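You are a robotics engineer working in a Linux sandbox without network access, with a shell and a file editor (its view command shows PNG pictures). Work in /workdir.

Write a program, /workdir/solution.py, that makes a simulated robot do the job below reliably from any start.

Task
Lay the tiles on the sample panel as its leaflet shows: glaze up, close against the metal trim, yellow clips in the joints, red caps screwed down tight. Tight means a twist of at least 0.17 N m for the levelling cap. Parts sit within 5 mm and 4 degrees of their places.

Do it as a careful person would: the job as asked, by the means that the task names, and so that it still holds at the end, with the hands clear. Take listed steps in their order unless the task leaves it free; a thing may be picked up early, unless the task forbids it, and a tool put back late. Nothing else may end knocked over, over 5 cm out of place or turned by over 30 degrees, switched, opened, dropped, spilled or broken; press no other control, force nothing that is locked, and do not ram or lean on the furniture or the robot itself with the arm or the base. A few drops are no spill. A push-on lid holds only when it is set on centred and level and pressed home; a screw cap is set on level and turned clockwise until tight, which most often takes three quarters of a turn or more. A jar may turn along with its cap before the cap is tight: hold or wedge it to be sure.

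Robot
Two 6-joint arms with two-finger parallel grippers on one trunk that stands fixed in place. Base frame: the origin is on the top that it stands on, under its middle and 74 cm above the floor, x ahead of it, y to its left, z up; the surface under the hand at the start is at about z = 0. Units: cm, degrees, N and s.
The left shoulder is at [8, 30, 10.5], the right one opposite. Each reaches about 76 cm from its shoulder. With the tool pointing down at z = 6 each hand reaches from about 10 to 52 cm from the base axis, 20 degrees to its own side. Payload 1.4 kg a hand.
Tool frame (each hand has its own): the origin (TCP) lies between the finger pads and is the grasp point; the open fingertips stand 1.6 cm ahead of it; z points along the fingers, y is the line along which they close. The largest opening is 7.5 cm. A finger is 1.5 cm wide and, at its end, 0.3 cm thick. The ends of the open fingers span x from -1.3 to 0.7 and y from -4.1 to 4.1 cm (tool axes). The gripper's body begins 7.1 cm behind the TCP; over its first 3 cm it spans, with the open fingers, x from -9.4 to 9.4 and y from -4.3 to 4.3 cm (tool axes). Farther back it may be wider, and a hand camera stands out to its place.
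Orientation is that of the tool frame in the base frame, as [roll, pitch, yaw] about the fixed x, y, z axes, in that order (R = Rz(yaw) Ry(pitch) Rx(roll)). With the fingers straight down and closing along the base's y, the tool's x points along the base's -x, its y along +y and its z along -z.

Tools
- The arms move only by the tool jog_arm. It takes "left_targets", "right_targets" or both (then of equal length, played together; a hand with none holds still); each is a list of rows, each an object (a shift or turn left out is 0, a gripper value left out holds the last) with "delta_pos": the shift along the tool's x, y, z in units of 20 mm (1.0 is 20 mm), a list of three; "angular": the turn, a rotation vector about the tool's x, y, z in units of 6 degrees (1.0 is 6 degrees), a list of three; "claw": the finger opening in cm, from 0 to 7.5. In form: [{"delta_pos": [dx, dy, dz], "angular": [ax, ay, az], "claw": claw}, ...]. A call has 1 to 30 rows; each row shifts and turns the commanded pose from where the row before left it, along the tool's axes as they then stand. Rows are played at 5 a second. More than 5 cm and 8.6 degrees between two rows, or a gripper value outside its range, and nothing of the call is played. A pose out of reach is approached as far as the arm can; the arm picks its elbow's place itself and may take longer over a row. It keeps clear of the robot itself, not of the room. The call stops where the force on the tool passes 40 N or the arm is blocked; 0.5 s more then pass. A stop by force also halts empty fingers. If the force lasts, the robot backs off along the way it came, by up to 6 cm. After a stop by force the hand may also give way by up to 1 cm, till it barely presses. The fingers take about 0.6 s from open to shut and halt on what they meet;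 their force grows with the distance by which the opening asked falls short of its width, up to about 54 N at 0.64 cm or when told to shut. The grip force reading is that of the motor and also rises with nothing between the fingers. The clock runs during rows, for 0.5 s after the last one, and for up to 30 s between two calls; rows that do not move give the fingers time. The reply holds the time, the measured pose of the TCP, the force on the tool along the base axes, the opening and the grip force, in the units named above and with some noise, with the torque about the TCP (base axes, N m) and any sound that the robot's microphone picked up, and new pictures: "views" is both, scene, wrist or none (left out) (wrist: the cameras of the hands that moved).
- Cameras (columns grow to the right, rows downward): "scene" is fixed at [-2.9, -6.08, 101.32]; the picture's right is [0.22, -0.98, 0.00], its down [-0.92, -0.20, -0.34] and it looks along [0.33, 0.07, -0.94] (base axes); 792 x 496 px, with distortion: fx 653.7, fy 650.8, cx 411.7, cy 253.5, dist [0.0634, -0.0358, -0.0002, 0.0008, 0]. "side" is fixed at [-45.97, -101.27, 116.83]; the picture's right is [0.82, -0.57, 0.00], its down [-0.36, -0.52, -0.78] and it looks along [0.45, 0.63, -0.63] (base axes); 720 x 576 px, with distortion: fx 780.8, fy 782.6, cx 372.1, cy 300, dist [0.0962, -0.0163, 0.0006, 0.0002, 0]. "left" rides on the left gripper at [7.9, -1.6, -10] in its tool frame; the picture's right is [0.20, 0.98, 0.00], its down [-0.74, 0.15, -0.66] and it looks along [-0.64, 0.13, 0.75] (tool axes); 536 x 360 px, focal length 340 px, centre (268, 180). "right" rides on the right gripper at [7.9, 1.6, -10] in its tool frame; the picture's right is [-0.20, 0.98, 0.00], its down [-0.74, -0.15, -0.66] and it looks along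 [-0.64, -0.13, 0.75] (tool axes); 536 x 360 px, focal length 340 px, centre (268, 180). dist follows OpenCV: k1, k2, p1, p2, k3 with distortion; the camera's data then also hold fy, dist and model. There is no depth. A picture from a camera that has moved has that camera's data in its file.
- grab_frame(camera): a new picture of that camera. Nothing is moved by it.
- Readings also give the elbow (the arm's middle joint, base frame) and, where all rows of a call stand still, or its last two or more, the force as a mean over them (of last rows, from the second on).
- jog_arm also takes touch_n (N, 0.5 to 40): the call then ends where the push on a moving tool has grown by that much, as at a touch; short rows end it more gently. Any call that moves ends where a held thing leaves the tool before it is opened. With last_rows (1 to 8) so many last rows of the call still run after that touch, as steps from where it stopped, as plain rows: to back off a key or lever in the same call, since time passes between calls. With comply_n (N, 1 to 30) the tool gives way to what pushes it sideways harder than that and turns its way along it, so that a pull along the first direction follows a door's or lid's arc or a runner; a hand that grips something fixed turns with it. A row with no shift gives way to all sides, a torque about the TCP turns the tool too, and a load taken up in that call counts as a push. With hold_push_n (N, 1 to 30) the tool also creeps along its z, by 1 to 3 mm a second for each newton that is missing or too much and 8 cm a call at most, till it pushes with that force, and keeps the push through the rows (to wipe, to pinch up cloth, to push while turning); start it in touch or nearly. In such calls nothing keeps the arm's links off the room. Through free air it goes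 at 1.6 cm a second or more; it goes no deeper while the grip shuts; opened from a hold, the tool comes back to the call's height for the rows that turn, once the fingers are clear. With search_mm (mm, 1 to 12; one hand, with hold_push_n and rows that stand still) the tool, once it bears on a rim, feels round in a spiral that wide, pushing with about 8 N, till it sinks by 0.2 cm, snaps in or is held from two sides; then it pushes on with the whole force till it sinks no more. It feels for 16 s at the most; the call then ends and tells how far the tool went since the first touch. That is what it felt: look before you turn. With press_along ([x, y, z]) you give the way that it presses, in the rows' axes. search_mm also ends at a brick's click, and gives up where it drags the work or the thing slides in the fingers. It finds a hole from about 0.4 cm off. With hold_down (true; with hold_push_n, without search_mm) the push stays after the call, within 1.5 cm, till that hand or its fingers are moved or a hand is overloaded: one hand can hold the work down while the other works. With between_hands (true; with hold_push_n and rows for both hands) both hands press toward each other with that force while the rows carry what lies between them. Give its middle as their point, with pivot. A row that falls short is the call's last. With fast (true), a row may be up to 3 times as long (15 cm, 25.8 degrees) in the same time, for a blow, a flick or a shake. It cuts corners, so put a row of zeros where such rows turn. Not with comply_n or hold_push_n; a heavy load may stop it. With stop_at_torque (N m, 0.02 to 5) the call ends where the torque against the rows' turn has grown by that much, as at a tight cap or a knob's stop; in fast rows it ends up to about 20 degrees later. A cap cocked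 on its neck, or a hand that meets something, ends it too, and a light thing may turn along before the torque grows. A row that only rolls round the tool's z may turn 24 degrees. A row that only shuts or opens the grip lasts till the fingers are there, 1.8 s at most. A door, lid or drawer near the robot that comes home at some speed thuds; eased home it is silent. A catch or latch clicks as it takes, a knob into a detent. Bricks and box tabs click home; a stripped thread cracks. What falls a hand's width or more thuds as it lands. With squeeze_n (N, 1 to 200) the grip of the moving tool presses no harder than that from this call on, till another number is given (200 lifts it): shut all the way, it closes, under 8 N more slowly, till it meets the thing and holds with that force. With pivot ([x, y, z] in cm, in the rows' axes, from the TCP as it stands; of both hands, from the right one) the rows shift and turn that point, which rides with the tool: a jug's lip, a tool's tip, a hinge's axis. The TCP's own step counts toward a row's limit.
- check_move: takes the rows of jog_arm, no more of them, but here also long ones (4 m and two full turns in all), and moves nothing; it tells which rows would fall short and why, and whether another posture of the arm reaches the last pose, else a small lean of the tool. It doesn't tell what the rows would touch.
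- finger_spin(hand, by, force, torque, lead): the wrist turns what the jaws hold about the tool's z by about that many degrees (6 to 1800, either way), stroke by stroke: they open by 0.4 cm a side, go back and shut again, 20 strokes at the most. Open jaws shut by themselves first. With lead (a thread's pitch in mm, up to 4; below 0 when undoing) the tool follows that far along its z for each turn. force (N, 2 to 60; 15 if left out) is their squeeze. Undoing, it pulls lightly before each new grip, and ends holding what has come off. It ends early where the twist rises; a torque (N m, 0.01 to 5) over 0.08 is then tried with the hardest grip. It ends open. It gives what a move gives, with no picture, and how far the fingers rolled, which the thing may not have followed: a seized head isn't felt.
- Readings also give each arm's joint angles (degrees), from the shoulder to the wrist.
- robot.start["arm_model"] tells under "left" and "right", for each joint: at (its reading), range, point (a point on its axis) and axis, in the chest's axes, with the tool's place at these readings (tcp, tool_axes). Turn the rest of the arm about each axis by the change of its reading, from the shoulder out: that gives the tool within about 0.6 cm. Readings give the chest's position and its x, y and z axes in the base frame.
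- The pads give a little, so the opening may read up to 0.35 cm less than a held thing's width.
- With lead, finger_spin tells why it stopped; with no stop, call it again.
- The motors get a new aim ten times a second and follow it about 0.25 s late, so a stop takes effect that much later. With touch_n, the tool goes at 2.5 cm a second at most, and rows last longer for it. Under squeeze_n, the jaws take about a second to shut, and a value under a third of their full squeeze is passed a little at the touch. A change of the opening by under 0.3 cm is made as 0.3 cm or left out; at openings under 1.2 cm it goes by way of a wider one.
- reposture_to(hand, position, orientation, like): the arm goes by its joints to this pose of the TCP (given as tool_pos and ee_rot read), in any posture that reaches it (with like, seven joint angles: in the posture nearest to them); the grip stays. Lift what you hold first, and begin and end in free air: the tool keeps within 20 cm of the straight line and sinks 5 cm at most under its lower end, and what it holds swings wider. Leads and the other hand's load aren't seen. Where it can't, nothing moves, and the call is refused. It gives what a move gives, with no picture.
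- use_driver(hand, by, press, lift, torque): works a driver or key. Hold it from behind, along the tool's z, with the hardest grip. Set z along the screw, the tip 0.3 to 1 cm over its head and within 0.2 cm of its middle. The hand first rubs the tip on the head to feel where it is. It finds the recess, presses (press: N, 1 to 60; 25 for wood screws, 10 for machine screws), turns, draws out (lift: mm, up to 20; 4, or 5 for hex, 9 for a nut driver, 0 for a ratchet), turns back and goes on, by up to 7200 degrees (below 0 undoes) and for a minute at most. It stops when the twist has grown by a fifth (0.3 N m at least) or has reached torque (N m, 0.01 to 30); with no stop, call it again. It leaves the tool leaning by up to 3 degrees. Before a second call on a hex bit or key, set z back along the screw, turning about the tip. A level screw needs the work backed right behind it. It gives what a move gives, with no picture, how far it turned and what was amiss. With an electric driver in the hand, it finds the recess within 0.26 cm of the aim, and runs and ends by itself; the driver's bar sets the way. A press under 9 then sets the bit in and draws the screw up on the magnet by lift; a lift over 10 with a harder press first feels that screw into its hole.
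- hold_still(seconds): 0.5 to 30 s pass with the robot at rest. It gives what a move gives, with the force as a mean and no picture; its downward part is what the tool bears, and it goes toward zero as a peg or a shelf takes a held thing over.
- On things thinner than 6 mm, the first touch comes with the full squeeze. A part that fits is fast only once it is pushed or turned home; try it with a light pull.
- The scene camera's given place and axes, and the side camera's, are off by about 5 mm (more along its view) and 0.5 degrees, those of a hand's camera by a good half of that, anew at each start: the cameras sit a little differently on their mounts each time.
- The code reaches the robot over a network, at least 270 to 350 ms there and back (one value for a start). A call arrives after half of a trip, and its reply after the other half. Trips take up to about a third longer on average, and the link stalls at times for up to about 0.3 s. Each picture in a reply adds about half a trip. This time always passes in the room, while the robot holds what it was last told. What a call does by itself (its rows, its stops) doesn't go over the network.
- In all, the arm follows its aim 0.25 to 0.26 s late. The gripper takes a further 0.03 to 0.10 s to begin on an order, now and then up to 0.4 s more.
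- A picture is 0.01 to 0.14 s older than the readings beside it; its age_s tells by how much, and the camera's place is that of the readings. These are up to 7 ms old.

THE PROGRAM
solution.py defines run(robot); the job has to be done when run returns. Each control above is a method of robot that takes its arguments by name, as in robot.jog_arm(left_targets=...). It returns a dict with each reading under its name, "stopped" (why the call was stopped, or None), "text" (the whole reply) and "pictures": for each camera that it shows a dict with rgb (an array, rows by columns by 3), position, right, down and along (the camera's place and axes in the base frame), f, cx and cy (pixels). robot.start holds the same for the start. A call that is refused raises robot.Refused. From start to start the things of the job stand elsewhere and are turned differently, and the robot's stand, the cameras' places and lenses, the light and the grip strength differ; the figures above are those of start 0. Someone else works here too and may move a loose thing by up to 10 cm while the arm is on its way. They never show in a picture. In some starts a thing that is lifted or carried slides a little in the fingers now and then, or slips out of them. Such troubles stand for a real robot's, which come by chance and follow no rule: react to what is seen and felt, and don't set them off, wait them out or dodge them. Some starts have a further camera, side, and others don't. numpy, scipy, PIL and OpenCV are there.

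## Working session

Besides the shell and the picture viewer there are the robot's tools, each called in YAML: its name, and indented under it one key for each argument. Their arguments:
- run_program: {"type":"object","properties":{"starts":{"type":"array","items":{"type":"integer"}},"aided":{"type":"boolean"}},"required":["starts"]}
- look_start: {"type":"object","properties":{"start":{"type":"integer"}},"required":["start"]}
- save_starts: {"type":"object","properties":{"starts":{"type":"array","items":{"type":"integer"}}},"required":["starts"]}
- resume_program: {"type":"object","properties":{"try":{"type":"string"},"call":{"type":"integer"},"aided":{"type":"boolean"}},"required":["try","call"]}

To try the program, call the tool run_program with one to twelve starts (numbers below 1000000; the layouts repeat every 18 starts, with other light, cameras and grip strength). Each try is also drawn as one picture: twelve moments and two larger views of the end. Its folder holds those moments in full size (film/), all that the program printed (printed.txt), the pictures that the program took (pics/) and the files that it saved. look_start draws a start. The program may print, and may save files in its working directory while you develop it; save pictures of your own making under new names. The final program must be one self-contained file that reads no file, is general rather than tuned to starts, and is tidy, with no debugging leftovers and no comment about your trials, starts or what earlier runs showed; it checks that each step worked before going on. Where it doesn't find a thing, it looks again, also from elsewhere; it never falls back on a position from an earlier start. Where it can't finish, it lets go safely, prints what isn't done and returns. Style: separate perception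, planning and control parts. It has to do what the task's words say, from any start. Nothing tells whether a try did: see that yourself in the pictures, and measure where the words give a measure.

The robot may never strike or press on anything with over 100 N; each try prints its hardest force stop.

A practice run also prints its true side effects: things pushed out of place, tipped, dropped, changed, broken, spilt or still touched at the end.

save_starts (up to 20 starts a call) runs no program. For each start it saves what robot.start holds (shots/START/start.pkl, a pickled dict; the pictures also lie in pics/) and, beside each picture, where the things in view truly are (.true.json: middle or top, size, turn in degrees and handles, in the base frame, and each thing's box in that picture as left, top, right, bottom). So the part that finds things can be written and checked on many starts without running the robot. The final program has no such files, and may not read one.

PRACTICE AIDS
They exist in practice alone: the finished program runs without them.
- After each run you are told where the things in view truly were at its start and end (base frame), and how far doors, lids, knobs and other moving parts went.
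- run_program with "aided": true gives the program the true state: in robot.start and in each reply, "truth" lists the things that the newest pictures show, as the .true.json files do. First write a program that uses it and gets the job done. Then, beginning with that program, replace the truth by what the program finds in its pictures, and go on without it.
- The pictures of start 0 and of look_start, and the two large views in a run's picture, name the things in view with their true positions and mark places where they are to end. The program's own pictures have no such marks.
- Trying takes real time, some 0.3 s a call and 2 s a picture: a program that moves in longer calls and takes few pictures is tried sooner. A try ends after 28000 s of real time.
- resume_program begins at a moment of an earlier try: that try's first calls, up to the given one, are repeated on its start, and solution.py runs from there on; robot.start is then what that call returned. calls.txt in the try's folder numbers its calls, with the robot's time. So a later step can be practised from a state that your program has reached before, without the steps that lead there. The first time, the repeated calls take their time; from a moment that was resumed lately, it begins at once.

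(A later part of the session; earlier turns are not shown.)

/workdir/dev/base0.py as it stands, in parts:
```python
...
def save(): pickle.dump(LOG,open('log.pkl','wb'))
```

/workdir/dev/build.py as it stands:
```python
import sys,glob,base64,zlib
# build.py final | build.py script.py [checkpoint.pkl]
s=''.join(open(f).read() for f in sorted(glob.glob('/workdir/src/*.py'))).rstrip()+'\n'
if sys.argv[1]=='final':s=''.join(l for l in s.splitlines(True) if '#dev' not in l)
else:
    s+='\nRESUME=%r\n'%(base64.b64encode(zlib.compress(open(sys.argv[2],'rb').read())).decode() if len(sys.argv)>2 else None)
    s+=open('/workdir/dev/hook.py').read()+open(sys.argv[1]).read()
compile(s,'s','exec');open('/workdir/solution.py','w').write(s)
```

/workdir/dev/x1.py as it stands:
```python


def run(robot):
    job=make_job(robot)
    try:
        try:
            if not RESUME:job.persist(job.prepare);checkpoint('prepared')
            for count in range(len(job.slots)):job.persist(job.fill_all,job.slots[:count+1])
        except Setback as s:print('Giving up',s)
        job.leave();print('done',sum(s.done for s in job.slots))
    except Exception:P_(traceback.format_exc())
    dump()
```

run_program:
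  starts: [1001,1002,1003,1004,1005,1006,1007,1008,1009,1010,1011,1012]

```text
start 1001: the program ran to its end; ended at 1376 s after 636 calls; force stops 0; side effects: none; picture: runs/032_start1001/film.png
truly, at the start (base frame, cm): tile sample panel middle [38.5, 9.5, 2.7], turned -90.0 degrees; green brick tile middle [46.0, 37.0, 2.2], turned -90.0 degrees; white brick tile middle [46.0, -18.0, 2.2], turned -90.0 degrees; white brick tile middle [37.8, -18.0, 2.2], turned -90.0 degrees; green brick tile middle [37.8, 37.0, 2.2], turned -90.0 degrees; green brick tile middle [29.6, 37.0, 2.2], turned -90.0 degrees; white brick tile middle [29.6, -18.0, 2.2], turned -90.0 degrees; levelling clip middle [23.2, 27.9, 2.9], turned -4.0 degrees; levelling clip middle [9.3, 13.7, 2.0], turned 147.0 degrees; levelling clip middle [23.0, 21.5, 2.9], turned -90.0 degrees; levelling clip middle [15.8, 14.3, 2.0], turned -57.0 degrees; levelling cap middle [11.8, 4.3, 1.5], turned -145.0 degrees; levelling cap middle [25.1, -2.3, 2.4], turned -177.0 degrees; levelling cap middle [9.8, -3.0, 1.5], turned -18.0 degrees; levelling cap middle [18.2, -19.4, 2.0], turned -93.0 degrees; tile sample kit board middle [34.5, 9.5, 0.9], turned -90.0 degrees
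truly, at the end (base frame, cm): tile sample panel middle [38.7, 9.5, 2.7], turned -90.0 degrees; green brick tile middle [39.3, 2.1, 3.9], turned 93.0 degrees; white brick tile middle [44.6, 2.0, 3.9], turned -89.0 degrees; white brick tile middle [34.0, 2.0, 3.9], turned -90.0 degrees; green brick tile middle [34.2, 17.2, 3.9], turned 90.0 degrees; green brick tile middle [44.7, 17.2, 3.9], turned 90.0 degrees; white brick tile middle [39.5, 17.2, 3.9], turned -89.0 degrees; levelling clip middle [42.1, 20.2, 5.1], turned -92.0 degrees; levelling clip middle [41.9, 4.9, 5.1], turned 89.0 degrees; levelling clip middle [36.9, 14.2, 5.1], turned -93.0 degrees; levelling clip middle [36.8, -1.1, 5.1], turned -92.0 degrees; levelling cap middle [41.9, 4.9, 5.8], turned -126.0 degrees; levelling cap middle [42.1, 20.2, 5.8], turned -161.0 degrees; levelling cap middle [36.9, 14.2, 5.8], turned -83.0 degrees; levelling cap middle [36.8, -1.1, 5.8], turned -137.0 degrees; yellow carton middle [26.5, 81.5, 0.9], turned -84.0 degrees
Setback: the cap is not where it was.
All tiles, clips and caps are in place.

start 1002: the program ran to its end; ended at 1403 s after 648 calls; force stops 0; side effects: none; picture: runs/032_start1002/film.png
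truly, at the start (base frame, cm): tile sample panel middle [38.5, 9.5, 2.7], turned -90.0 degrees; green brick tile middle [46.0, 37.0, 2.2], turned -90.0 degrees; white brick tile middle [46.0, -18.0, 2.2], turned -90.0 degrees; white brick tile middle [37.8, -18.0, 2.2], turned -90.0 degrees; green brick tile middle [37.8, 37.0, 2.2], turned -90.0 degrees; green brick tile middle [29.6, 37.0, 2.2], turned -90.0 degrees; white brick tile middle [29.6, -18.0, 2.2], turned -90.0 degrees; levelling clip middle [18.0, 32.0, 2.5], turned -68.0 degrees; levelling clip middle [18.3, 26.6, 2.6], turned -57.0 degrees; levelling clip middle [25.2, 24.6, 2.9], turned 89.0 degrees; levelling clip middle [24.2, 12.5, 2.9], turned -146.0 degrees; levelling cap middle [14.5, 10.1, 1.5], turned 85.0 degrees; levelling cap middle [23.0, -1.5, 2.4], turned -90.0 degrees; levelling cap middle [13.6, 0.4, 1.5], turned -73.0 degrees; levelling cap middle [19.8, -18.1, 2.4], turned -127.0 degrees; tile sample kit board middle [34.5, 9.5, 0.9], turned -90.0 degrees
truly, at the end (base frame, cm): tile sample panel middle [38.7, 9.5, 2.7], turned -90.0 degrees; green brick tile middle [34.2, 17.2, 3.9], turned 90.0 degrees; white brick tile middle [44.6, 2.0, 3.9], turned -90.0 degrees; white brick tile middle [34.0, 2.0, 3.9], turned -91.0 degrees; green brick tile middle [39.4, 2.1, 3.9], turned 92.0 degrees; green brick tile middle [44.7, 17.2, 3.9], turned 90.0 degrees; white brick tile middle [39.5, 17.2, 3.9], turned -89.0 degrees; levelling clip middle [36.9, -1.2, 5.1], turned 87.0 degrees; levelling clip middle [36.9, 14.2, 5.1], turned -93.0 degrees; levelling clip middle [42.1, 20.2, 5.1], turned 88.0 degrees; levelling clip middle [42.0, 4.9, 5.1], turned 88.0 degrees; levelling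 cap middle [36.9, 14.2, 5.8], turned 84.0 degrees; levelling cap middle [42.0, 4.9, 5.8], turned -89.0 degrees; levelling cap middle [42.1, 20.2, 5.8], turned -80.0 degrees; levelling cap middle [36.9, -1.2, 5.8], turned 167.0 degrees; wax tin middle [23.0, 73.5, 1.0], turned -90.0 degrees
Setback: the clip cannot be laid as it is held.
All tiles, clips and caps are in place.

start 1003: the program ran to its end; ended at 1336 s after 597 calls; force stops 0; side effects: none; picture: runs/032_start1003/film.png
truly, at the start (base frame, cm): tile sample panel middle [38.5, 19.5, 2.7], turned -90.0 degrees; green brick tile middle [46.0, 47.0, 2.2], turned -90.0 degrees; white brick tile middle [46.0, -8.0, 2.2], turned -90.0 degrees; white brick tile middle [37.8, -8.0, 2.2], turned -90.0 degrees; green brick tile middle [37.8, 47.0, 2.2], turned -90.0 degrees; green brick tile middle [29.6, 47.0, 2.2], turned -90.0 degrees; white brick tile middle [29.6, -8.0, 2.2], turned -90.0 degrees; levelling clip middle [21.7, 47.8, 2.9], turned 6.0 degrees; levelling clip middle [23.0, 42.1, 2.9], turned 43.0 degrees; levelling clip middle [23.0, 36.0, 2.9], turned 176.0 degrees; levelling clip middle [25.3, 25.8, 2.9], turned -18.0 degrees; levelling cap middle [23.0, 17.6, 2.4], turned 151.0 degrees; levelling cap middle [20.0, 9.0, 2.4], turned 171.0 degrees; levelling cap middle [13.9, 4.9, 1.5], turned 118.0 degrees; levelling cap middle [8.0, -6.6, 1.5], turned 152.0 degrees; wax tin middle [23.0, 83.5, 1.0], turned -90.0 degrees
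truly, at the end (base frame, cm): tile sample panel middle [38.7, 19.5, 2.7], turned -90.0 degrees; green brick tile middle [34.1, 27.2, 3.9], turned -90.0 degrees; white brick tile middle [34.1, 12.1, 3.9], turned -90.0 degrees; white brick tile middle [39.4, 27.2, 3.9], turned 91.0 degrees; green brick tile middle [39.4, 12.1, 3.9], turned 92.0 degrees; green brick tile middle [44.7, 27.2, 3.9], turned 90.0 degrees; white brick tile middle [44.6, 12.2, 3.9], turned -89.0 degrees; levelling clip middle [36.9, 8.9, 5.1], turned -93.0 degrees; levelling clip middle [42.0, 14.9, 5.1], turned -91.0 degrees; levelling clip middle [36.8, 24.2, 5.1], turned 87.0 degrees; levelling clip middle [42.1, 30.2, 5.1], turned -92.0 degrees; levelling cap middle [36.8, 24.2, 5.8], turned 141.0 degrees; levelling cap middle [42.1, 30.2, 5.8], turned 146.0 degrees; levelling cap middle [42.0, 14.9, 5.8], turned 71.0 degrees; levelling cap middle [36.9, 8.9, 5.8], turned 32.0 degrees; wax tin middle [23.0, 83.5, 1.0], turned -90.0 degrees
All tiles, clips and caps are in place.

start 1004: the program ran to its end; ended at 1351 s after 639 calls; force stops 0; side effects: none; picture: runs/032_start1004/film.png
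truly, at the start (base frame, cm): tile sample panel middle [38.7, 12.0, 2.7], turned -90.0 degrees; green brick tile middle [46.1, 39.5, 2.2], turned -90.0 degrees; white brick tile middle [46.3, -15.5, 2.2], turned -90.0 degrees; white brick tile middle [38.1, -15.5, 2.2], turned -90.0 degrees; green brick tile middle [37.9, 39.5, 2.2], turned -90.0 degrees; green brick tile middle [29.7, 39.5, 2.2], turned -90.0 degrees; white brick tile middle [29.9, -15.5, 2.2], turned -90.0 degrees; levelling clip middle [18.6, 39.8, 2.6], turned -135.0 degrees; levelling clip middle [22.6, 27.1, 2.9], turned 127.0 degrees; levelling clip middle [13.3, 19.0, 2.0], turned -156.0 degrees; levelling clip middle [19.8, 16.1, 2.9], turned -149.0 degrees; levelling cap middle [24.2, 6.0, 2.4], turned 121.0 degrees; levelling cap middle [8.2, 6.0, 1.5], turned -31.0 degrees; levelling cap middle [23.3, -6.0, 2.4], turned -90.0 degrees; levelling cap middle [22.5, -20.8, 2.4], turned -55.0 degrees; tile sample kit board middle [34.7, 12.0, 0.9], turned -90.0 degrees
truly, at the end (base frame, cm): tile sample panel middle [38.9, 12.1, 2.7], turned -90.0 degrees; green brick tile middle [34.2, 19.7, 3.9], turned 91.0 degrees; white brick tile middle [44.7, 4.6, 3.9], turned -88.0 degrees; white brick tile middle [34.1, 4.5, 3.9], turned -89.0 degrees; green brick tile middle [39.5, 4.6, 3.9], turned 93.0 degrees; green brick tile middle [44.9, 19.7, 3.9], turned 90.0 degrees; white brick tile middle [39.6, 19.7, 3.9], turned -89.0 degrees; levelling clip middle [36.9, 1.3, 5.1], turned 89.0 degrees; levelling clip middle [42.2, 22.7, 5.1], turned 88.0 degrees; levelling clip middle [37.1, 16.7, 5.1], turned 87.0 degrees; levelling clip middle [42.0, 7.5, 5.1], turned 90.0 degrees; levelling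 cap middle [42.2, 22.7, 5.8], turned 93.0 degrees; levelling cap middle [37.1, 16.7, 5.8], turned -13.0 degrees; levelling cap middle [42.0, 7.5, 5.8], turned -88.0 degrees; levelling cap middle [36.9, 1.3, 5.8], turned -38.0 degrees; wax tin middle [23.0, 73.5, 1.0], turned -90.0 degrees
All tiles, clips and caps are in place.

start 1005: the program ran to its end; ended at 1482 s after 690 calls; force stops 0; side effects: none; picture: runs/032_start1005/film.png
truly, at the start (base frame, cm): tile sample panel middle [38.5, 9.5, 2.7], turned -90.0 degrees; green brick tile middle [46.0, 37.0, 2.2], turned -90.0 degrees; white brick tile middle [46.0, -18.0, 2.2], turned -90.0 degrees; white brick tile middle [37.8, -18.0, 2.2], turned -90.0 degrees; green brick tile middle [37.8, 37.0, 2.2], turned -90.0 degrees; green brick tile middle [29.6, 37.0, 2.2], turned -90.0 degrees; white brick tile middle [29.6, -18.0, 2.2], turned -90.0 degrees; levelling clip middle [20.3, 37.6, 2.9], turned 51.0 degrees; levelling clip middle [22.1, 28.9, 2.9], turned 127.0 degrees; levelling clip middle [23.5, 23.3, 2.9], turned 51.0 degrees; levelling clip middle [15.2, 23.3, 2.0], turned 62.0 degrees; levelling cap middle [21.3, 4.5, 2.4], turned -96.0 degrees; levelling cap middle [11.0, 4.3, 1.5], turned -87.0 degrees; levelling cap middle [23.0, -8.5, 2.4], turned -90.0 degrees; levelling cap middle [9.5, -8.3, 1.5], turned -171.0 degrees; tile sample kit board middle [34.5, 9.5, 0.9], turned -90.0 degrees
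truly, at the end (base frame, cm): tile sample panel middle [38.7, 9.5, 2.7], turned -90.0 degrees; green brick tile middle [34.0, 17.2, 3.9], turned 90.0 degrees; white brick tile middle [34.1, 2.1, 3.9], turned -89.0 degrees; white brick tile middle [44.6, 2.2, 3.9], turned -89.0 degrees; green brick tile middle [39.4, 2.1, 3.9], turned 92.0 degrees; green brick tile middle [44.7, 17.2, 3.9], turned 90.0 degrees; white brick tile middle [39.5, 17.2, 3.9], turned -89.0 degrees; levelling clip middle [42.1, 20.2, 5.1], turned -92.0 degrees; levelling clip middle [41.9, 4.9, 5.1], turned 89.0 degrees; levelling clip middle [36.9, -1.1, 5.1], turned -93.0 degrees; levelling clip middle [36.9, 14.2, 5.1], turned 87.0 degrees; levelling cap middle [41.9, 4.9, 5.8], turned -97.0 degrees; levelling cap middle [42.1, 20.2, 5.8], turned -129.0 degrees; levelling cap middle [36.9, -1.1, 5.8], turned -95.0 degrees; levelling cap middle [36.9, 14.2, 5.8], turned 168.0 degrees; wax tin middle [23.0, 73.5, 1.0], turned -90.0 degrees
Setback: the white tile cannot be laid as it is held.
Setback: the right arm stopped: stopped in row 5 (right hand): the held thing left the tool; the commanded pose is now the measured one.
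Setback: the left arm stopped: stopped in row 4 (left hand): the held thing left the tool; the commanded pose is now the measured one.
Setback: the left arm stopped: stopped in row 6 (left hand): the held thing left the tool; the commanded pose is now the measured one.
All tiles, clips and caps are in place.

start 1006: the program ran to its end; ended at 1324 s after 616 calls; force stops 0; side effects: none; picture: runs/032_start1006/film.png
truly, at the start (base frame, cm): tile sample panel middle [38.5, 9.5, 2.7], turned -90.0 degrees; green brick tile middle [46.0, 37.0, 2.2], turned -90.0 degrees; white brick tile middle [46.0, -18.0, 2.2], turned -90.0 degrees; white brick tile middle [37.8, -18.0, 2.2], turned -90.0 degrees; green brick tile middle [37.8, 37.0, 2.2], turned -90.0 degrees; green brick tile middle [29.6, 37.0, 2.2], turned -90.0 degrees; white brick tile middle [29.6, -18.0, 2.2], turned -90.0 degrees; levelling clip middle [23.0, 33.5, 2.9], turned -90.0 degrees; levelling clip middle [17.7, 27.5, 2.5], turned -47.0 degrees; levelling clip middle [13.0, 15.5, 2.0], turned 174.0 degrees; levelling clip middle [21.0, 12.3, 2.9], turned -127.0 degrees; levelling cap middle [14.9, -0.1, 1.5], turned 176.0 degrees; levelling cap middle [24.4, -0.3, 2.4], turned 8.0 degrees; levelling cap middle [11.5, 5.9, 1.5], turned 0.0 degrees; levelling cap middle [11.7, -6.2, 1.5], turned 111.0 degrees; tile sample kit board middle [34.5, 9.5, 0.9], turned -90.0 degrees
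truly, at the end (base frame, cm): tile sample panel middle [38.7, 9.5, 2.7], turned -90.0 degrees; green brick tile middle [39.3, 2.1, 3.9], turned 93.0 degrees; white brick tile middle [44.5, 2.0, 3.9], turned -89.0 degrees; white brick tile middle [34.1, 1.8, 3.9], turned -89.0 degrees; green brick tile middle [34.1, 17.2, 3.9], turned 90.0 degrees; green brick tile middle [44.7, 17.1, 3.9], turned 90.0 degrees; white brick tile middle [39.5, 17.2, 3.9], turned -89.0 degrees; levelling clip middle [42.1, 20.2, 5.1], turned 88.0 degrees; levelling clip middle [36.9, 14.2, 5.1], turned -93.0 degrees; levelling clip middle [41.8, 4.9, 5.1], turned 89.0 degrees; levelling clip middle [36.8, -1.2, 5.1], turned -92.0 degrees; levelling cap middle [42.1, 20.2, 5.8], turned 130.0 degrees; levelling cap middle [36.9, 14.2, 5.8], turned -21.0 degrees; levelling cap middle [36.8, -1.2, 5.8], turned -68.0 degrees; levelling cap middle [41.8, 4.9, 5.8], turned 128.0 degrees; wax tin middle [23.0, 73.5, 1.0], turned -90.0 degrees
All tiles, clips and caps are in place.

start 1007: the program ran to its end; ended at 1412 s after 667 calls; force stops 0; side effects: none; picture: runs/032_start1007/film.png
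truly, at the start (base frame, cm): tile sample panel middle [38.5, 9.5, 2.7], turned -90.0 degrees; green brick tile middle [46.0, 37.0, 2.2], turned -90.0 degrees; white brick tile middle [46.0, -18.0, 2.2], turned -90.0 degrees; white brick tile middle [37.8, -18.0, 2.2], turned -90.0 degrees; green brick tile middle [37.8, 37.0, 2.2], turned -90.0 degrees; green brick tile middle [29.6, 37.0, 2.2], turned -90.0 degrees; white brick tile middle [29.6, -18.0, 2.2], turned -90.0 degrees; levelling clip middle [23.0, 33.5, 2.9], turned -90.0 degrees; levelling clip middle [15.7, 15.0, 2.0], turned 161.0 degrees; levelling clip middle [25.3, 21.8, 2.9], turned 28.0 degrees; levelling clip middle [22.9, 12.0, 2.9], turned -179.0 degrees; levelling cap middle [15.7, 6.5, 1.5], turned 111.0 degrees; levelling cap middle [23.0, -1.5, 2.4], turned -90.0 degrees; levelling cap middle [23.0, -8.5, 2.4], turned -90.0 degrees; levelling cap middle [20.5, -17.0, 2.4], turned -162.0 degrees; tile sample kit board middle [34.5, 9.5, 0.9], turned -90.0 degrees
truly, at the end (base frame, cm): tile sample panel middle [38.7, 9.6, 2.7], turned -90.0 degrees; green brick tile middle [39.4, 2.1, 3.9], turned 92.0 degrees; white brick tile middle [44.6, 2.2, 3.9], turned -89.0 degrees; white brick tile middle [34.1, 2.0, 3.9], turned -89.0 degrees; green brick tile middle [34.2, 17.2, 3.9], turned 90.0 degrees; green brick tile middle [44.7, 17.2, 3.9], turned 90.0 degrees; white brick tile middle [39.5, 17.2, 3.9], turned -89.0 degrees; levelling clip middle [36.9, 14.2, 5.1], turned 87.0 degrees; levelling clip middle [36.7, -1.1, 5.1], turned -93.0 degrees; levelling clip middle [41.9, 4.9, 5.1], turned -91.0 degrees; levelling clip middle [42.1, 20.2, 5.1], turned 88.0 degrees; levelling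 cap middle [36.9, 14.2, 5.8], turned 124.0 degrees; levelling cap middle [42.1, 20.2, 5.8], turned -110.0 degrees; levelling cap middle [36.7, -1.1, 5.8], turned 126.0 degrees; levelling cap middle [41.9, 4.9, 5.8], turned -146.0 degrees; wax tin middle [23.0, 73.5, 1.0], turned -90.0 degrees
Setback: the left hand feels nothing in its way.
All tiles, clips and caps are in place.

start 1008: the program ran to its end; ended at 651 s after 335 calls; force stops 0; side effects: none; picture: runs/032_start1008/film.png
truly, at the start (base frame, cm): tile sample panel middle [38.5, 9.5, 2.7], turned -90.0 degrees; green brick tile middle [46.0, 37.0, 2.2], turned -90.0 degrees; white brick tile middle [46.0, -18.0, 2.2], turned -90.0 degrees; white brick tile middle [37.8, -18.0, 2.2], turned -90.0 degrees; green brick tile middle [37.8, 37.0, 2.2], turned -90.0 degrees; green brick tile middle [29.6, 37.0, 2.2], turned -90.0 degrees; white brick tile middle [29.6, -18.0, 2.2], turned -90.0 degrees; levelling clip middle [19.6, 35.0, 2.9], turned 61.0 degrees; levelling clip middle [23.0, 27.5, 2.9], turned -90.0 degrees; levelling clip middle [24.2, 22.5, 2.9], turned -28.0 degrees; levelling clip middle [17.9, 17.9, 2.5], turned 113.0 degrees; levelling cap middle [18.3, 5.3, 2.1], turned -112.0 degrees; levelling cap middle [18.7, -2.3, 2.2], turned -138.0 degrees; levelling cap middle [23.0, -8.5, 2.4], turned -90.0 degrees; levelling cap middle [11.9, -15.2, 1.5], turned 164.0 degrees; tile sample kit board middle [34.5, 9.5, 0.9], turned -90.0 degrees
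truly, at the end (base frame, cm): tile sample panel middle [38.5, 9.5, 2.7], turned -90.0 degrees; green brick tile middle [39.3, 2.0, 3.9], turned 90.0 degrees; white brick tile middle [44.6, 1.9, 3.9], turned -90.0 degrees; white brick tile middle [37.8, -18.0, 2.2], turned -90.0 degrees; green brick tile middle [32.8, 15.8, 3.9], turned 91.0 degrees; green brick tile middle [44.6, 17.2, 3.9], turned 90.0 degrees; white brick tile middle [39.4, 17.2, 3.9], turned -89.0 degrees; levelling clip middle [41.9, 4.9, 5.1], turned -90.0 degrees; levelling clip middle [36.7, -1.2, 5.1], turned -90.0 degrees; levelling clip middle [41.9, 20.1, 5.1], turned -90.0 degrees; levelling clip middle [36.8, 14.2, 5.1], turned 90.0 degrees; levelling cap middle [18.3, 5.3, 2.1], turned -111.0 degrees; levelling cap middle [18.7, -2.3, 2.2], turned -138.0 degrees; levelling cap middle [23.0, -8.5, 2.4], turned -90.0 degrees; levelling cap middle [11.9, -15.2, 1.5], turned 164.0 degrees; wax tin middle [23.0, 73.5, 1.0], turned -90.0 degrees
Setback: the left hand feels nothing in its way.
Setback: the left arm stopped: stopped in row 30 (left hand): the held thing left the tool; the commanded pose is now the measured one.
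Setback: a green tile lies where no hand can take it.
Setback: a green tile lies where no hand can take it.
Setback: a green tile lies where no hand can take it.
Setback: a green tile lies where no hand can take it.
Setback: a green tile lies where no hand can take it.
Setback: a green tile lies where no hand can take it.
Setback: a green tile lies where no hand can take it.
Giving up: a step fails again and again.
Not done: green tile of row 3, left; white tile of row 3, right; cap of row 1, left; cap of row 1, right; cap of row 2, left; cap of row 2, right.

start 1009: the program ran to its end; ended at 1415 s after 652 calls; force stops 0; side effects: none; picture: runs/032_start1009/film.png
truly, at the start (base frame, cm): tile sample panel middle [38.5, 9.5, 2.7], turned -90.0 degrees; green brick tile middle [46.0, 37.0, 2.2], turned -90.0 degrees; white brick tile middle [46.0, -18.0, 2.2], turned -90.0 degrees; white brick tile middle [37.8, -18.0, 2.2], turned -90.0 degrees; green brick tile middle [37.8, 37.0, 2.2], turned -90.0 degrees; green brick tile middle [29.6, 37.0, 2.2], turned -90.0 degrees; white brick tile middle [29.6, -18.0, 2.2], turned -90.0 degrees; levelling clip middle [22.6, 39.0, 2.9], turned 128.0 degrees; levelling clip middle [21.8, 31.0, 2.9], turned 168.0 degrees; levelling clip middle [15.2, 14.6, 2.0], turned 4.0 degrees; levelling clip middle [21.6, 14.3, 2.9], turned -166.0 degrees; levelling cap middle [21.6, 7.6, 2.4], turned 87.0 degrees; levelling cap middle [18.8, -2.7, 2.2], turned -149.0 degrees; levelling cap middle [23.3, -9.4, 2.4], turned 8.0 degrees; levelling cap middle [7.8, -9.5, 1.5], turned -79.0 degrees; tile sample kit board middle [34.5, 9.5, 0.9], turned -90.0 degrees
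truly, at the end (base frame, cm): tile sample panel middle [38.7, 9.5, 2.7], turned -90.0 degrees; green brick tile middle [44.7, 17.2, 3.9], turned 90.0 degrees; white brick tile middle [44.7, 2.1, 3.9], turned -90.0 degrees; white brick tile middle [34.0, 2.0, 3.9], turned -92.0 degrees; green brick tile middle [39.5, 2.1, 3.9], turned 92.0 degrees; green brick tile middle [34.1, 17.1, 3.9], turned 90.0 degrees; white brick tile middle [39.5, 17.1, 3.9], turned -89.0 degrees; levelling clip middle [37.0, -1.2, 5.1], turned 87.0 degrees; levelling clip middle [36.9, 14.1, 5.1], turned 87.0 degrees; levelling clip middle [42.1, 4.8, 5.1], turned -92.0 degrees; levelling clip middle [42.1, 20.1, 5.1], turned 88.0 degrees; levelling cap middle [42.1, 20.1, 5.8], turned 104.0 degrees; levelling cap middle [37.0, -1.2, 5.8], turned 150.0 degrees; levelling cap middle [42.1, 4.8, 5.8], turned 15.0 degrees; levelling cap middle [36.9, 14.1, 5.8], turned -117.0 degrees; wax tin middle [23.0, 73.5, 1.0], turned -90.0 degrees
Setback: the left arm stopped: stopped in row 6 (left hand): the held thing left the tool; the commanded pose is now the measured one.
Setback: the left arm stopped: stopped in row 26 (left hand): the held thing left the tool; the commanded pose is now the measured one.
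Setback: the right arm stopped: stopped in row 1 (right hand): the held thing left the tool; the commanded pose is now the measured one.
All tiles, clips and caps are in place.

start 1010: the program ran to its end; ended at 603 s after 298 calls; force stops 0; side effects: none; picture: runs/032_start1010/film.png
truly, at the start (base frame, cm): tile sample panel middle [38.5, 9.5, 2.7], turned -90.0 degrees; green brick tile middle [46.0, 37.0, 2.2], turned -90.0 degrees; white brick tile middle [46.0, -18.0, 2.2], turned -90.0 degrees; white brick tile middle [37.8, -18.0, 2.2], turned -90.0 degrees; green brick tile middle [37.8, 37.0, 2.2], turned -90.0 degrees; green brick tile middle [29.6, 37.0, 2.2], turned -90.0 degrees; white brick tile middle [29.6, -18.0, 2.2], turned -90.0 degrees; levelling clip middle [17.4, 32.1, 2.4], turned -74.0 degrees; levelling clip middle [17.1, 26.1, 2.4], turned -42.0 degrees; levelling clip middle [23.0, 21.5, 2.9], turned -90.0 degrees; levelling clip middle [15.3, 15.8, 0.9], turned 166.0 degrees; levelling cap middle [18.7, 4.6, 2.2], turned -8.0 degrees; levelling cap middle [9.1, -0.6, 1.5], turned -15.0 degrees; levelling cap middle [20.0, -13.5, 2.4], turned -135.0 degrees; levelling cap middle [23.1, -22.3, 2.4], turned 25.0 degrees; tile sample kit board middle [34.5, 9.5, 0.9], turned -90.0 degrees
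truly, at the end (base frame, cm): tile sample panel middle [38.5, 9.5, 2.7], turned -90.0 degrees; green brick tile middle [39.3, 2.0, 3.9], turned 89.0 degrees; white brick tile middle [44.6, 1.9, 3.9], turned -90.0 degrees; white brick tile middle [37.8, -18.0, 2.2], turned -90.0 degrees; green brick tile middle [37.8, 37.0, 2.2], turned -90.0 degrees; green brick tile middle [44.6, 17.2, 3.9], turned 90.0 degrees; white brick tile middle [39.4, 17.2, 3.9], turned -90.0 degrees; levelling clip middle [36.7, 14.1, 5.1], turned 90.0 degrees; levelling clip middle [42.0, 20.2, 5.1], turned -90.0 degrees; levelling clip middle [42.0, 4.9, 5.1], turned -90.0 degrees; levelling clip middle [15.3, 15.8, 0.9], turned 166.0 degrees; levelling cap middle [18.7, 4.6, 2.2], turned -8.0 degrees; levelling cap middle [9.1, -0.6, 1.5], turned -15.0 degrees; levelling cap middle [20.0, -13.5, 2.4], turned -135.0 degrees; levelling cap middle [23.1, -22.3, 2.4], turned 25.0 degrees; wax tin middle [23.0, 73.5, 1.0], turned -90.0 degrees
Setback: a clip lies where no hand can take it.
Setback: a clip lies where no hand can take it.
Setback: a clip lies where no hand can take it.
Setback: a clip lies where no hand can take it.
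Setback: a clip lies where no hand can take it.
Setback: a clip lies where no hand can take it.
Setback: a clip lies where no hand can take it.
Setback: a clip lies where no hand can take it.
Giving up: a step fails again and again.
Not done: clip of row 2, right; green tile of row 3, left; white tile of row 3, right; cap of row 1, left; cap of row 1, right; cap of row 2, left; cap of row 2, right.

start 1011: the program ran to its end; ended at 1441 s after 687 calls; force stops 0; side effects: none; picture: runs/032_start1011/film.png
truly, at the start (base frame, cm): tile sample panel middle [38.5, 9.5, 2.7], turned -90.0 degrees; green brick tile middle [46.0, 37.0, 2.2], turned -90.0 degrees; white brick tile middle [46.0, -18.0, 2.2], turned -90.0 degrees; white brick tile middle [37.8, -18.0, 2.2], turned -90.0 degrees; green brick tile middle [37.8, 37.0, 2.2], turned -90.0 degrees; green brick tile middle [29.6, 37.0, 2.2], turned -90.0 degrees; white brick tile middle [29.6, -18.0, 2.2], turned -90.0 degrees; levelling clip middle [17.3, 38.7, 2.0], turned 64.0 degrees; levelling clip middle [23.1, 33.3, 2.9], turned 113.0 degrees; levelling clip middle [12.4, 12.6, 2.0], turned -143.0 degrees; levelling clip middle [24.4, 19.6, 2.9], turned -164.0 degrees; levelling cap middle [21.4, 5.8, 2.4], turned 149.0 degrees; levelling cap middle [23.0, -1.5, 2.4], turned -90.0 degrees; levelling cap middle [20.7, -7.8, 2.4], turned 35.0 degrees; levelling cap middle [9.7, -6.2, 1.5], turned 56.0 degrees; tile sample kit board middle [34.5, 9.5, 0.9], turned -90.0 degrees
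truly, at the end (base frame, cm): tile sample panel middle [38.7, 9.6, 2.7], turned -90.0 degrees; green brick tile middle [39.4, 2.1, 3.9], turned 92.0 degrees; white brick tile middle [44.6, 2.0, 3.9], turned -89.0 degrees; white brick tile middle [34.1, 1.9, 3.9], turned -89.0 degrees; green brick tile middle [34.0, 17.2, 3.9], turned 90.0 degrees; green brick tile middle [44.7, 17.2, 3.9], turned -90.0 degrees; white brick tile middle [39.5, 17.2, 3.9], turned -89.0 degrees; levelling clip middle [36.9, 14.2, 5.1], turned -93.0 degrees; levelling clip middle [42.1, 20.2, 5.1], turned 88.0 degrees; levelling clip middle [36.8, -1.1, 5.1], turned -92.0 degrees; levelling clip middle [41.9, 4.9, 5.1], turned 89.0 degrees; levelling cap middle [36.9, 14.2, 5.8], turned 81.0 degrees; levelling cap middle [41.9, 4.9, 5.8], turned -90.0 degrees; levelling cap middle [36.8, -1.1, 5.8], turned -17.0 degrees; levelling cap middle [42.1, 20.2, 5.8], turned 94.0 degrees
Setback: the left hand feels nothing in its way.
All tiles, clips and caps are in place.

start 1012: the program ran to its end; ended at 1326 s after 613 calls; force stops 0; side effects: none; picture: runs/032_start1012/film.png
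truly, at the start (base frame, cm): tile sample panel middle [38.5, 9.5, 2.7], turned -90.0 degrees; green brick tile middle [46.0, 37.0, 2.2], turned -90.0 degrees; white brick tile middle [46.0, -18.0, 2.2], turned -90.0 degrees; white brick tile middle [37.8, -18.0, 2.2], turned -90.0 degrees; green brick tile middle [37.8, 37.0, 2.2], turned -90.0 degrees; green brick tile middle [29.6, 37.0, 2.2], turned -90.0 degrees; white brick tile middle [29.6, -18.0, 2.2], turned -90.0 degrees; levelling clip middle [22.0, 37.3, 2.9], turned -85.0 degrees; levelling clip middle [18.1, 24.9, 2.6], turned -119.0 degrees; levelling clip middle [13.2, 16.4, 2.0], turned 173.0 degrees; levelling clip middle [23.0, 15.5, 2.9], turned -90.0 degrees; levelling cap middle [18.7, 3.9, 2.2], turned 112.0 degrees; levelling cap middle [8.3, 6.2, 1.5], turned 72.0 degrees; levelling cap middle [15.1, -4.9, 1.5], turned -100.0 degrees; levelling cap middle [7.6, -9.3, 1.5], turned -78.0 degrees; tile sample kit board middle [34.5, 9.5, 0.9], turned -90.0 degrees
truly, at the end (base frame, cm): tile sample panel middle [38.7, 9.5, 2.7], turned -90.0 degrees; green brick tile middle [39.4, 2.1, 3.9], turned 91.0 degrees; white brick tile middle [44.6, 2.1, 3.9], turned -90.0 degrees; white brick tile middle [34.1, 1.9, 3.9], turned -90.0 degrees; green brick tile middle [44.7, 17.2, 3.9], turned 90.0 degrees; green brick tile middle [34.0, 17.2, 3.9], turned 91.0 degrees; white brick tile middle [39.4, 17.2, 3.9], turned -88.0 degrees; levelling clip middle [36.8, -1.1, 5.1], turned 88.0 degrees; levelling clip middle [36.8, 14.2, 5.1], turned -93.0 degrees; levelling clip middle [42.0, 20.2, 5.1], turned 88.0 degrees; levelling clip middle [42.0, 4.9, 5.1], turned -91.0 degrees; levelling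 cap middle [42.0, 20.2, 5.8], turned 92.0 degrees; levelling cap middle [36.8, 14.2, 5.8], turned 47.0 degrees; levelling cap middle [42.0, 4.9, 5.8], turned -81.0 degrees; levelling cap middle [36.8, -1.1, 5.8], turned -122.0 degrees; wax tin middle [23.0, 73.5, 1.0], turned -90.0 degrees
All tiles, clips and caps are in place.
```

View /workdir/runs/032_start1010/film.png

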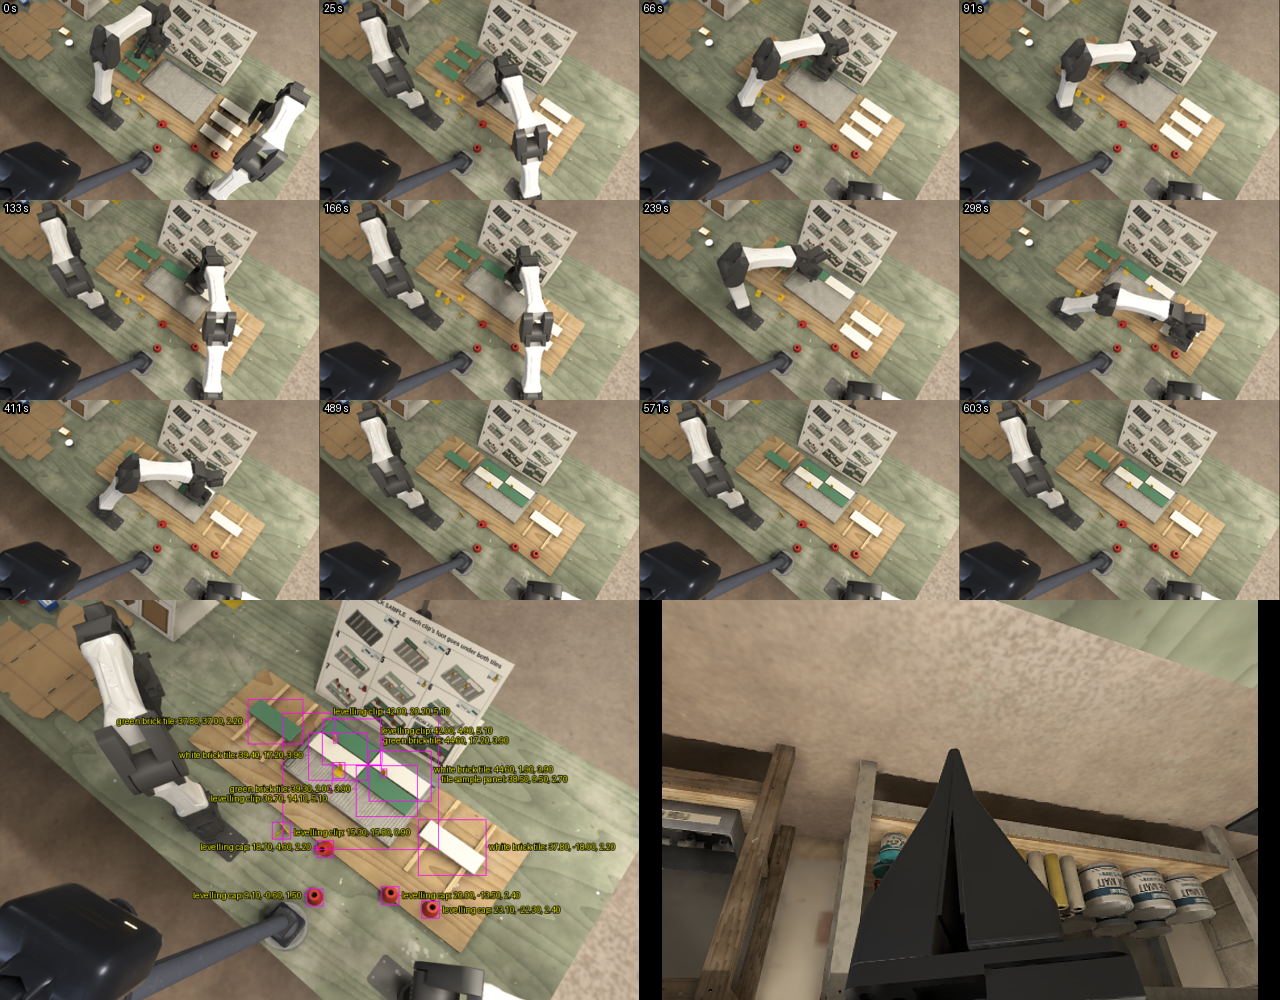

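```bash
cd /workdir; cp -r src /tmp/src_032; cp solution.py /tmp/solution_032.py; ls runs/032_start1010/pics | grep png | tail -30; tail -50 runs/032_start1010/calls.txt | cut -c1-150; cat dev/hook.py
```

```text
214_left.png
221_left.png
223_left.png
225_left.png
230_left.png
232_left.png
235_left.png
251_left.png
258_left.png
265_left.png
267_left.png
270_left.png
276_left.png
279_left.png
288_left.png
294_left.png
299_scene.png
301_left.png
305_scene.png
307_left.png
311_scene.png
313_left.png
317_scene.png
319_left.png
323_scene.png
325_left.png
329_scene.png
331_left.png
335_scene.png
337_left.png
249 472.7 s jog_arm
250 473.9 s jog_arm
251 476.2 s jog_arm
252 478.9 s jog_arm
253 479.3 s grab_frame
254 480.8 s jog_arm
255 482.7 s jog_arm
256 488.2 s jog_arm
257 488.6 s grab_frame
258 497.1 s jog_arm
259 497.5 s grab_frame
260 499.1 s jog_arm
261 500.9 s jog_arm
262 505.4 s jog_arm
263 505.8 s grab_frame
264 513.5 s jog_arm
265 513.9 s grab_frame
266 515.5 s jog_arm
267 517.4 s jog_arm
268 521.8 s jog_arm
269 522.2 s grab_frame
270 529.9 s jog_arm
271 530.2 s grab_frame
272 531.8 s jog_arm
273 533.7 s jog_arm
274 538.2 s jog_arm
275 538.5 s grab_frame
276 546.1 s jog_arm
277 546.5 s grab_frame
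278 548.0 s jog_arm
279 549.8 s jog_arm
280 554.3 s jog_arm
281 554.6 s grab_frame
282 562.2 s jog_arm
283 562.6 s grab_frame
284 564.2 s jog_arm
285 566.0 s jog_arm
286 570.5 s jog_arm
287 570.9 s grab_frame
288 578.0 s jog_arm
289 578.3 s grab_frame
290 579.9 s jog_arm
291 581.7 s jog_arm
292 586.1 s jog_arm
293 586.5 s grab_frame
294 594.3 s jog_arm
295 594.7 s grab_frame
296 596.2 s jog_arm
297 598.1 s jog_arm
298 602.6 s jog_arm
# ---- dev hook ----
import pickle,os,time,traceback,sys,types,base64,zlib
np.set_printoptions(precision=2,suppress=True,linewidth=220)
SHOTS=[];JOB=[None];CALLS=[0];TRACE=[]
def T_():return JOB[0].link.readings.get('time',0)
LOG=[]
def P_(*a):LOG.append(' '.join(('[%d %.0f] '%(CALLS[0],T_())+' '.join(map(str,a))).split()).replace('[ ','[').replace(' ]',']'))
def sdeg(s):return np.r_[s[:3],s[3:]/DEG]
def truth_local(reply,kind,guess):
    th=reply.get('truth') or []
    if isinstance(th,dict):th=th.get('things',[])
    pn=[t for t in th if 'panel' in t['name']]
    if pn:JOB[0].tp=flat_pose((*pn[0]['centre'][:2],0),(pn[0]['yaw']+90)*DEG)@make_pose((8.6,15.3,0))
    c=[t for t in th if kind.name.split()[0] in t['name']]
    if not c or not hasattr(JOB[0],'tp'):return ''
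    L=[apply(inv(JOB[0].tp),t['centre']) for t in c];g=apply(inv(JOB[0].bench.panel)@guess,(0,0,kind.corners[:,2].max()/2))
    i=int(np.argmin([norm(l-g) for l in L]));return 'est-true %s true %s yaw %.0f tilt %d'%(g-L[i],L[i],c[i]['yaw'],c[i]['tilt'])
_call=Link.call
def call(self,control,**k):
    CALLS[0]+=1;cm={h:a.command for h,a in JOB[0].arms.items()};r=_call(self,control,**k)
    if r.get('stopped'):P_('STOP',r['stopped'])
    TRACE.append((CALLS[0],control,k,{a:b for a,b in r.items() if a not in('pictures',)},cm))
    if r.get('pictures'):self.last=r
    return r
Link.call=call
_look=Eyes.look
def look(self,arm,**k):
    before=arm.tool;ih=arm.in_hand.copy();rec=dict(hand=arm.hand,before=before,in_hand0=ih,load=arm.load and arm.load.kind.name,panel0=self.bench.panel,parts=[(p.kind.name,p.pose.copy(),p.sure,p.slot is not None,p.held) for p in self.bench.parts])
    try:v=_look(self,arm,**k)
    finally:
        rec.update(call=CALLS[0],reply=self.link.last,opening=arm.opening,mount=self.mounts.get(arm.hand),tool=arm.tool,panel=self.bench.panel,in_hand=arm.in_hand,angles=arm.angles,reading=arm.reading);SHOTS.append(rec)
    rec['after']=rec['parts'];f=getattr(v,'panel_fit',None);o='look#%d %s'%(len(SHOTS)-1,arm.hand[0])
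    if f:o+=' panel %d/%d %s corr %s'%(f.agreed,f.looked,'' if v.shows_panel else 'REJ',sdeg(step_between(inv(rec['panel0'])@before,inv(self.bench.panel)@arm.tool)))
    if arm.load is not None:o+=' | held %d/%d d %s %s'%(v.load_fit.agreed,v.load_fit.looked,sdeg(step_between(ih,arm.in_hand)),truth_local(self.link.last,arm.load.kind,arm.load.pose))
    P_(o);return v
Eyes.look=look
_measure=Eyes.measure
def measure(self,view,part,*a,**k):
    b=part.pose;ok=_measure(self,view,part,*a,**k);f=view.part_fit;SHOTS[-1]['after']=[(p.kind.name,p.pose.copy(),p.sure,p.slot is not None,p.held) for p in self.bench.parts]
    P_('  measure',part.kind.name,ok,'%d/%d'%(f.agreed,f.looked),'d',sdeg(step_between(b,f.pose)),truth_local(self.link.last,part.kind,f.pose),'tilt %.0f'%(tilt_of(f.pose)/DEG));return ok
Eyes.measure=measure
_locate=Eyes.locate
def locate(self,view,part,*a,**k):
    b=part.pose;sd=_locate(self,view,part,*a,**k);f=view.part_fit;SHOTS[-1]['after']=[(p.kind.name,p.pose.copy(),p.sure,p.slot is not None,p.held) for p in self.bench.parts];e=JOB[0].bench.offset(part.slot,part)
    P_('  locate',part.kind.name,'sd',sd,'%d/%d'%(f.agreed,f.looked),'d',step_between(b,f.pose)[:2],truth_local(self.link.last,part.kind,f.pose),'ERR %s %.1f'%(e[0][:3 if part.kind is CAP else 2],e[1]/DEG));return sd
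Eyes.locate=locate
_note=Bench.note
def note(self,kind,pose,sure):
    if sure:P_('  detect',kind.name,pose[:3,3],'tilt %.0f'%(tilt_of(pose)/DEG),truth_local(JOB[0].link.last,kind,pose))
    return _note(self,kind,pose,sure)
Bench.note=note
_adv=Arm.advance
def advance(self,tool,d,*a,**k):
    r=_adv(self,tool,d,*a,**k);P_('  advance short %.2f'%r,'lag',sdeg(step_between(self.reading,self.command)),'F',self.link.readings[self.hand+'_ft_force']);return r
Arm.advance=advance
_feel=Arm.feel
def feel(self,tool,d):
    _feel(self,tool,d);P_('  feel past %.2f'%((self.tool-tool)[:3,3]@d),'lag',sdeg(step_between(self.reading,self.command))[:3],truth_local(self.link.readings,self.load.kind,self.tool@self.in_hand))
Arm.feel=feel
_relax=Arm.relax
def relax(self,*a,**k):
    P_('  relax lag',sdeg(step_between(self.reading,self.command)),'F',self.link.readings[self.hand+'_ft_force'],'load at',(inv(JOB[0].bench.panel)@self.tool@self.in_hand)[:3,3]);return _relax(self,*a,**k)
Arm.relax=relax
_print=print
def print(*a,**k):P_('PRINT',*a)
_strain=Screwing.strain
def strain(self,*a):
    h=self.heading;r=_strain(self,*a);P_('  strain from %.0f to %.0f turned %.0f peak %.2f'%(h/DEG,self.heading/DEG,self.turned/DEG,r));return r
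Screwing.strain=strain
_fill=Job.fill
def fill(self,slot):
    _fill(self,slot);checkpoint(str(slot))
Job.fill=fill
_take=Job.take
def take(self,arm,part,grip,rel):
    P_('take',part.kind.name,arm.hand,part.pose[:3,3],'lean %.0f'%(-np.arcsin(grip.pose[2,0])/DEG),'w',grip.width);return _take(self,arm,part,grip,rel)
Job.take=take
_aside=Job.put_aside
def put_aside(self,arm,h):
    p=arm.load;_aside(self,arm,h);P_('put aside',p.kind.name,p.pose[:3,3],'tilt %.0f'%(tilt_of(p.pose)/DEG))
Job.put_aside=put_aside
_flp=Eyes.find_loose_parts
def flp(self,view):
    _flp(self,view);P_('scan',' '.join('%s%s(%.0f,%.0f,%.1f)'%(p.kind.name[:2],'' if p.sure else '?',*p.pose[:3,3]) for p in self.bench.parts if p.loose))
Eyes.find_loose_parts=flp
def state_of(job):
    b=job.bench;c=b.calibration
    return dict(calls=CALLS[0],state=c.state,cov=c.covariance,seen=c.last_seen_from,board=b.board,mounts=job.eyes.mounts,given=job.eyes.given_mounts,readings={k:v for k,v in job.link.readings.items() if k not in('pictures','truth')},
      parts=[(KINDS.index(p.kind),{k:v for k,v in vars(p).items() if k not in('kind','slot','grips_tried')},job.slots.index(p.slot) if p.slot else None) for p in b.parts],
      slots=[{k:v for k,v in vars(s).items() if k not in('kind','part','pose','under')} for s in job.slots],
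      arms={h:(a.command,a.trim,b.parts.index(a.load) if a.load else None,a.in_hand) for h,a in job.arms.items()},
      start={k:job.link.robot.start[k] for k in('arm_model','chest position','chest axes')} if not hasattr(job,'start0') else job.start0)
def restore(job,d):
    b=job.bench;c=b.calibration;CALLS[0]=d['calls'];job.start0=d['start'];job.eyes.given_mounts=d['given']
    c.state,c.covariance,c.last_seen_from,b.board,job.eyes.mounts=d['state'],d['cov'],d['seen'],d['board'],d['mounts']
    for s,v in zip(job.slots,d['slots']):vars(s).update(v)
    for k,v,s in d['parts']:
        p=Part(KINDS[k],v['pose']);vars(p).update(v);b.parts.append(p)
        if s is not None:p.slot=job.slots[s];p.slot.part=p;p.slot.done=d['slots'][s].get('done',True)
    for h,(cm,tr,l,ih) in d['arms'].items():
        a=job.arms[h];a.command,a.trim,a.in_hand=cm,tr,ih;a.load=None if l is None else b.parts[l]
def checkpoint(name):
    P_('== checkpoint',name);pickle.dump(state_of(JOB[0]),open('ck_%03d.pkl'%CALLS[0],'wb'))
def make_job(robot):
    d=pickle.loads(zlib.decompress(base64.b64decode(RESUME))) if RESUME else None
    if d:
        for k,v in d['start'].items():robot.start[k]=v
        if 'left' not in (robot.start.get('pictures') or {}) or 'right' not in robot.start['pictures']:
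            robot.start['pictures']={h:dict(rgb=np.zeros((9,9,3)),f=1,cx=0,cy=0,right=EX,down=EY,along=EZ,position=EX) for h in HANDS}
        for k,v in d['readings'].items():robot.start.setdefault(k,v)
    job=JOB[0]=Job(robot);job.link.last=robot.start
    if d:restore(job,d)
    return job
def dump():
    open('log.txt','w').write('\n'.join(LOG)+'\n');_print('\n'.join(l[:150] for l in LOG[-1:]));pickle.dump(SHOTS,open('shots.pkl','wb'));pickle.dump(TRACE,open('trace.pkl','wb'))
```

```bash
cd /workdir && python dev/build.py dev/x1.py && python - <<'E'
from PIL import Image
ims=[Image.open('/workdir/runs/032_start1010/pics/%s.png'%n).convert('RGB') for n in ('294_left','301_left','307_left','313_left')]
w,h=ims[0].size
m=Image.new('RGB',(2*w,2*h))
for i,im in enumerate(ims):m.paste(im,((i%2)*w,(i//2)*h))
m.save('/workdir/dev/m.png')
E
```

```text
(no output)
```

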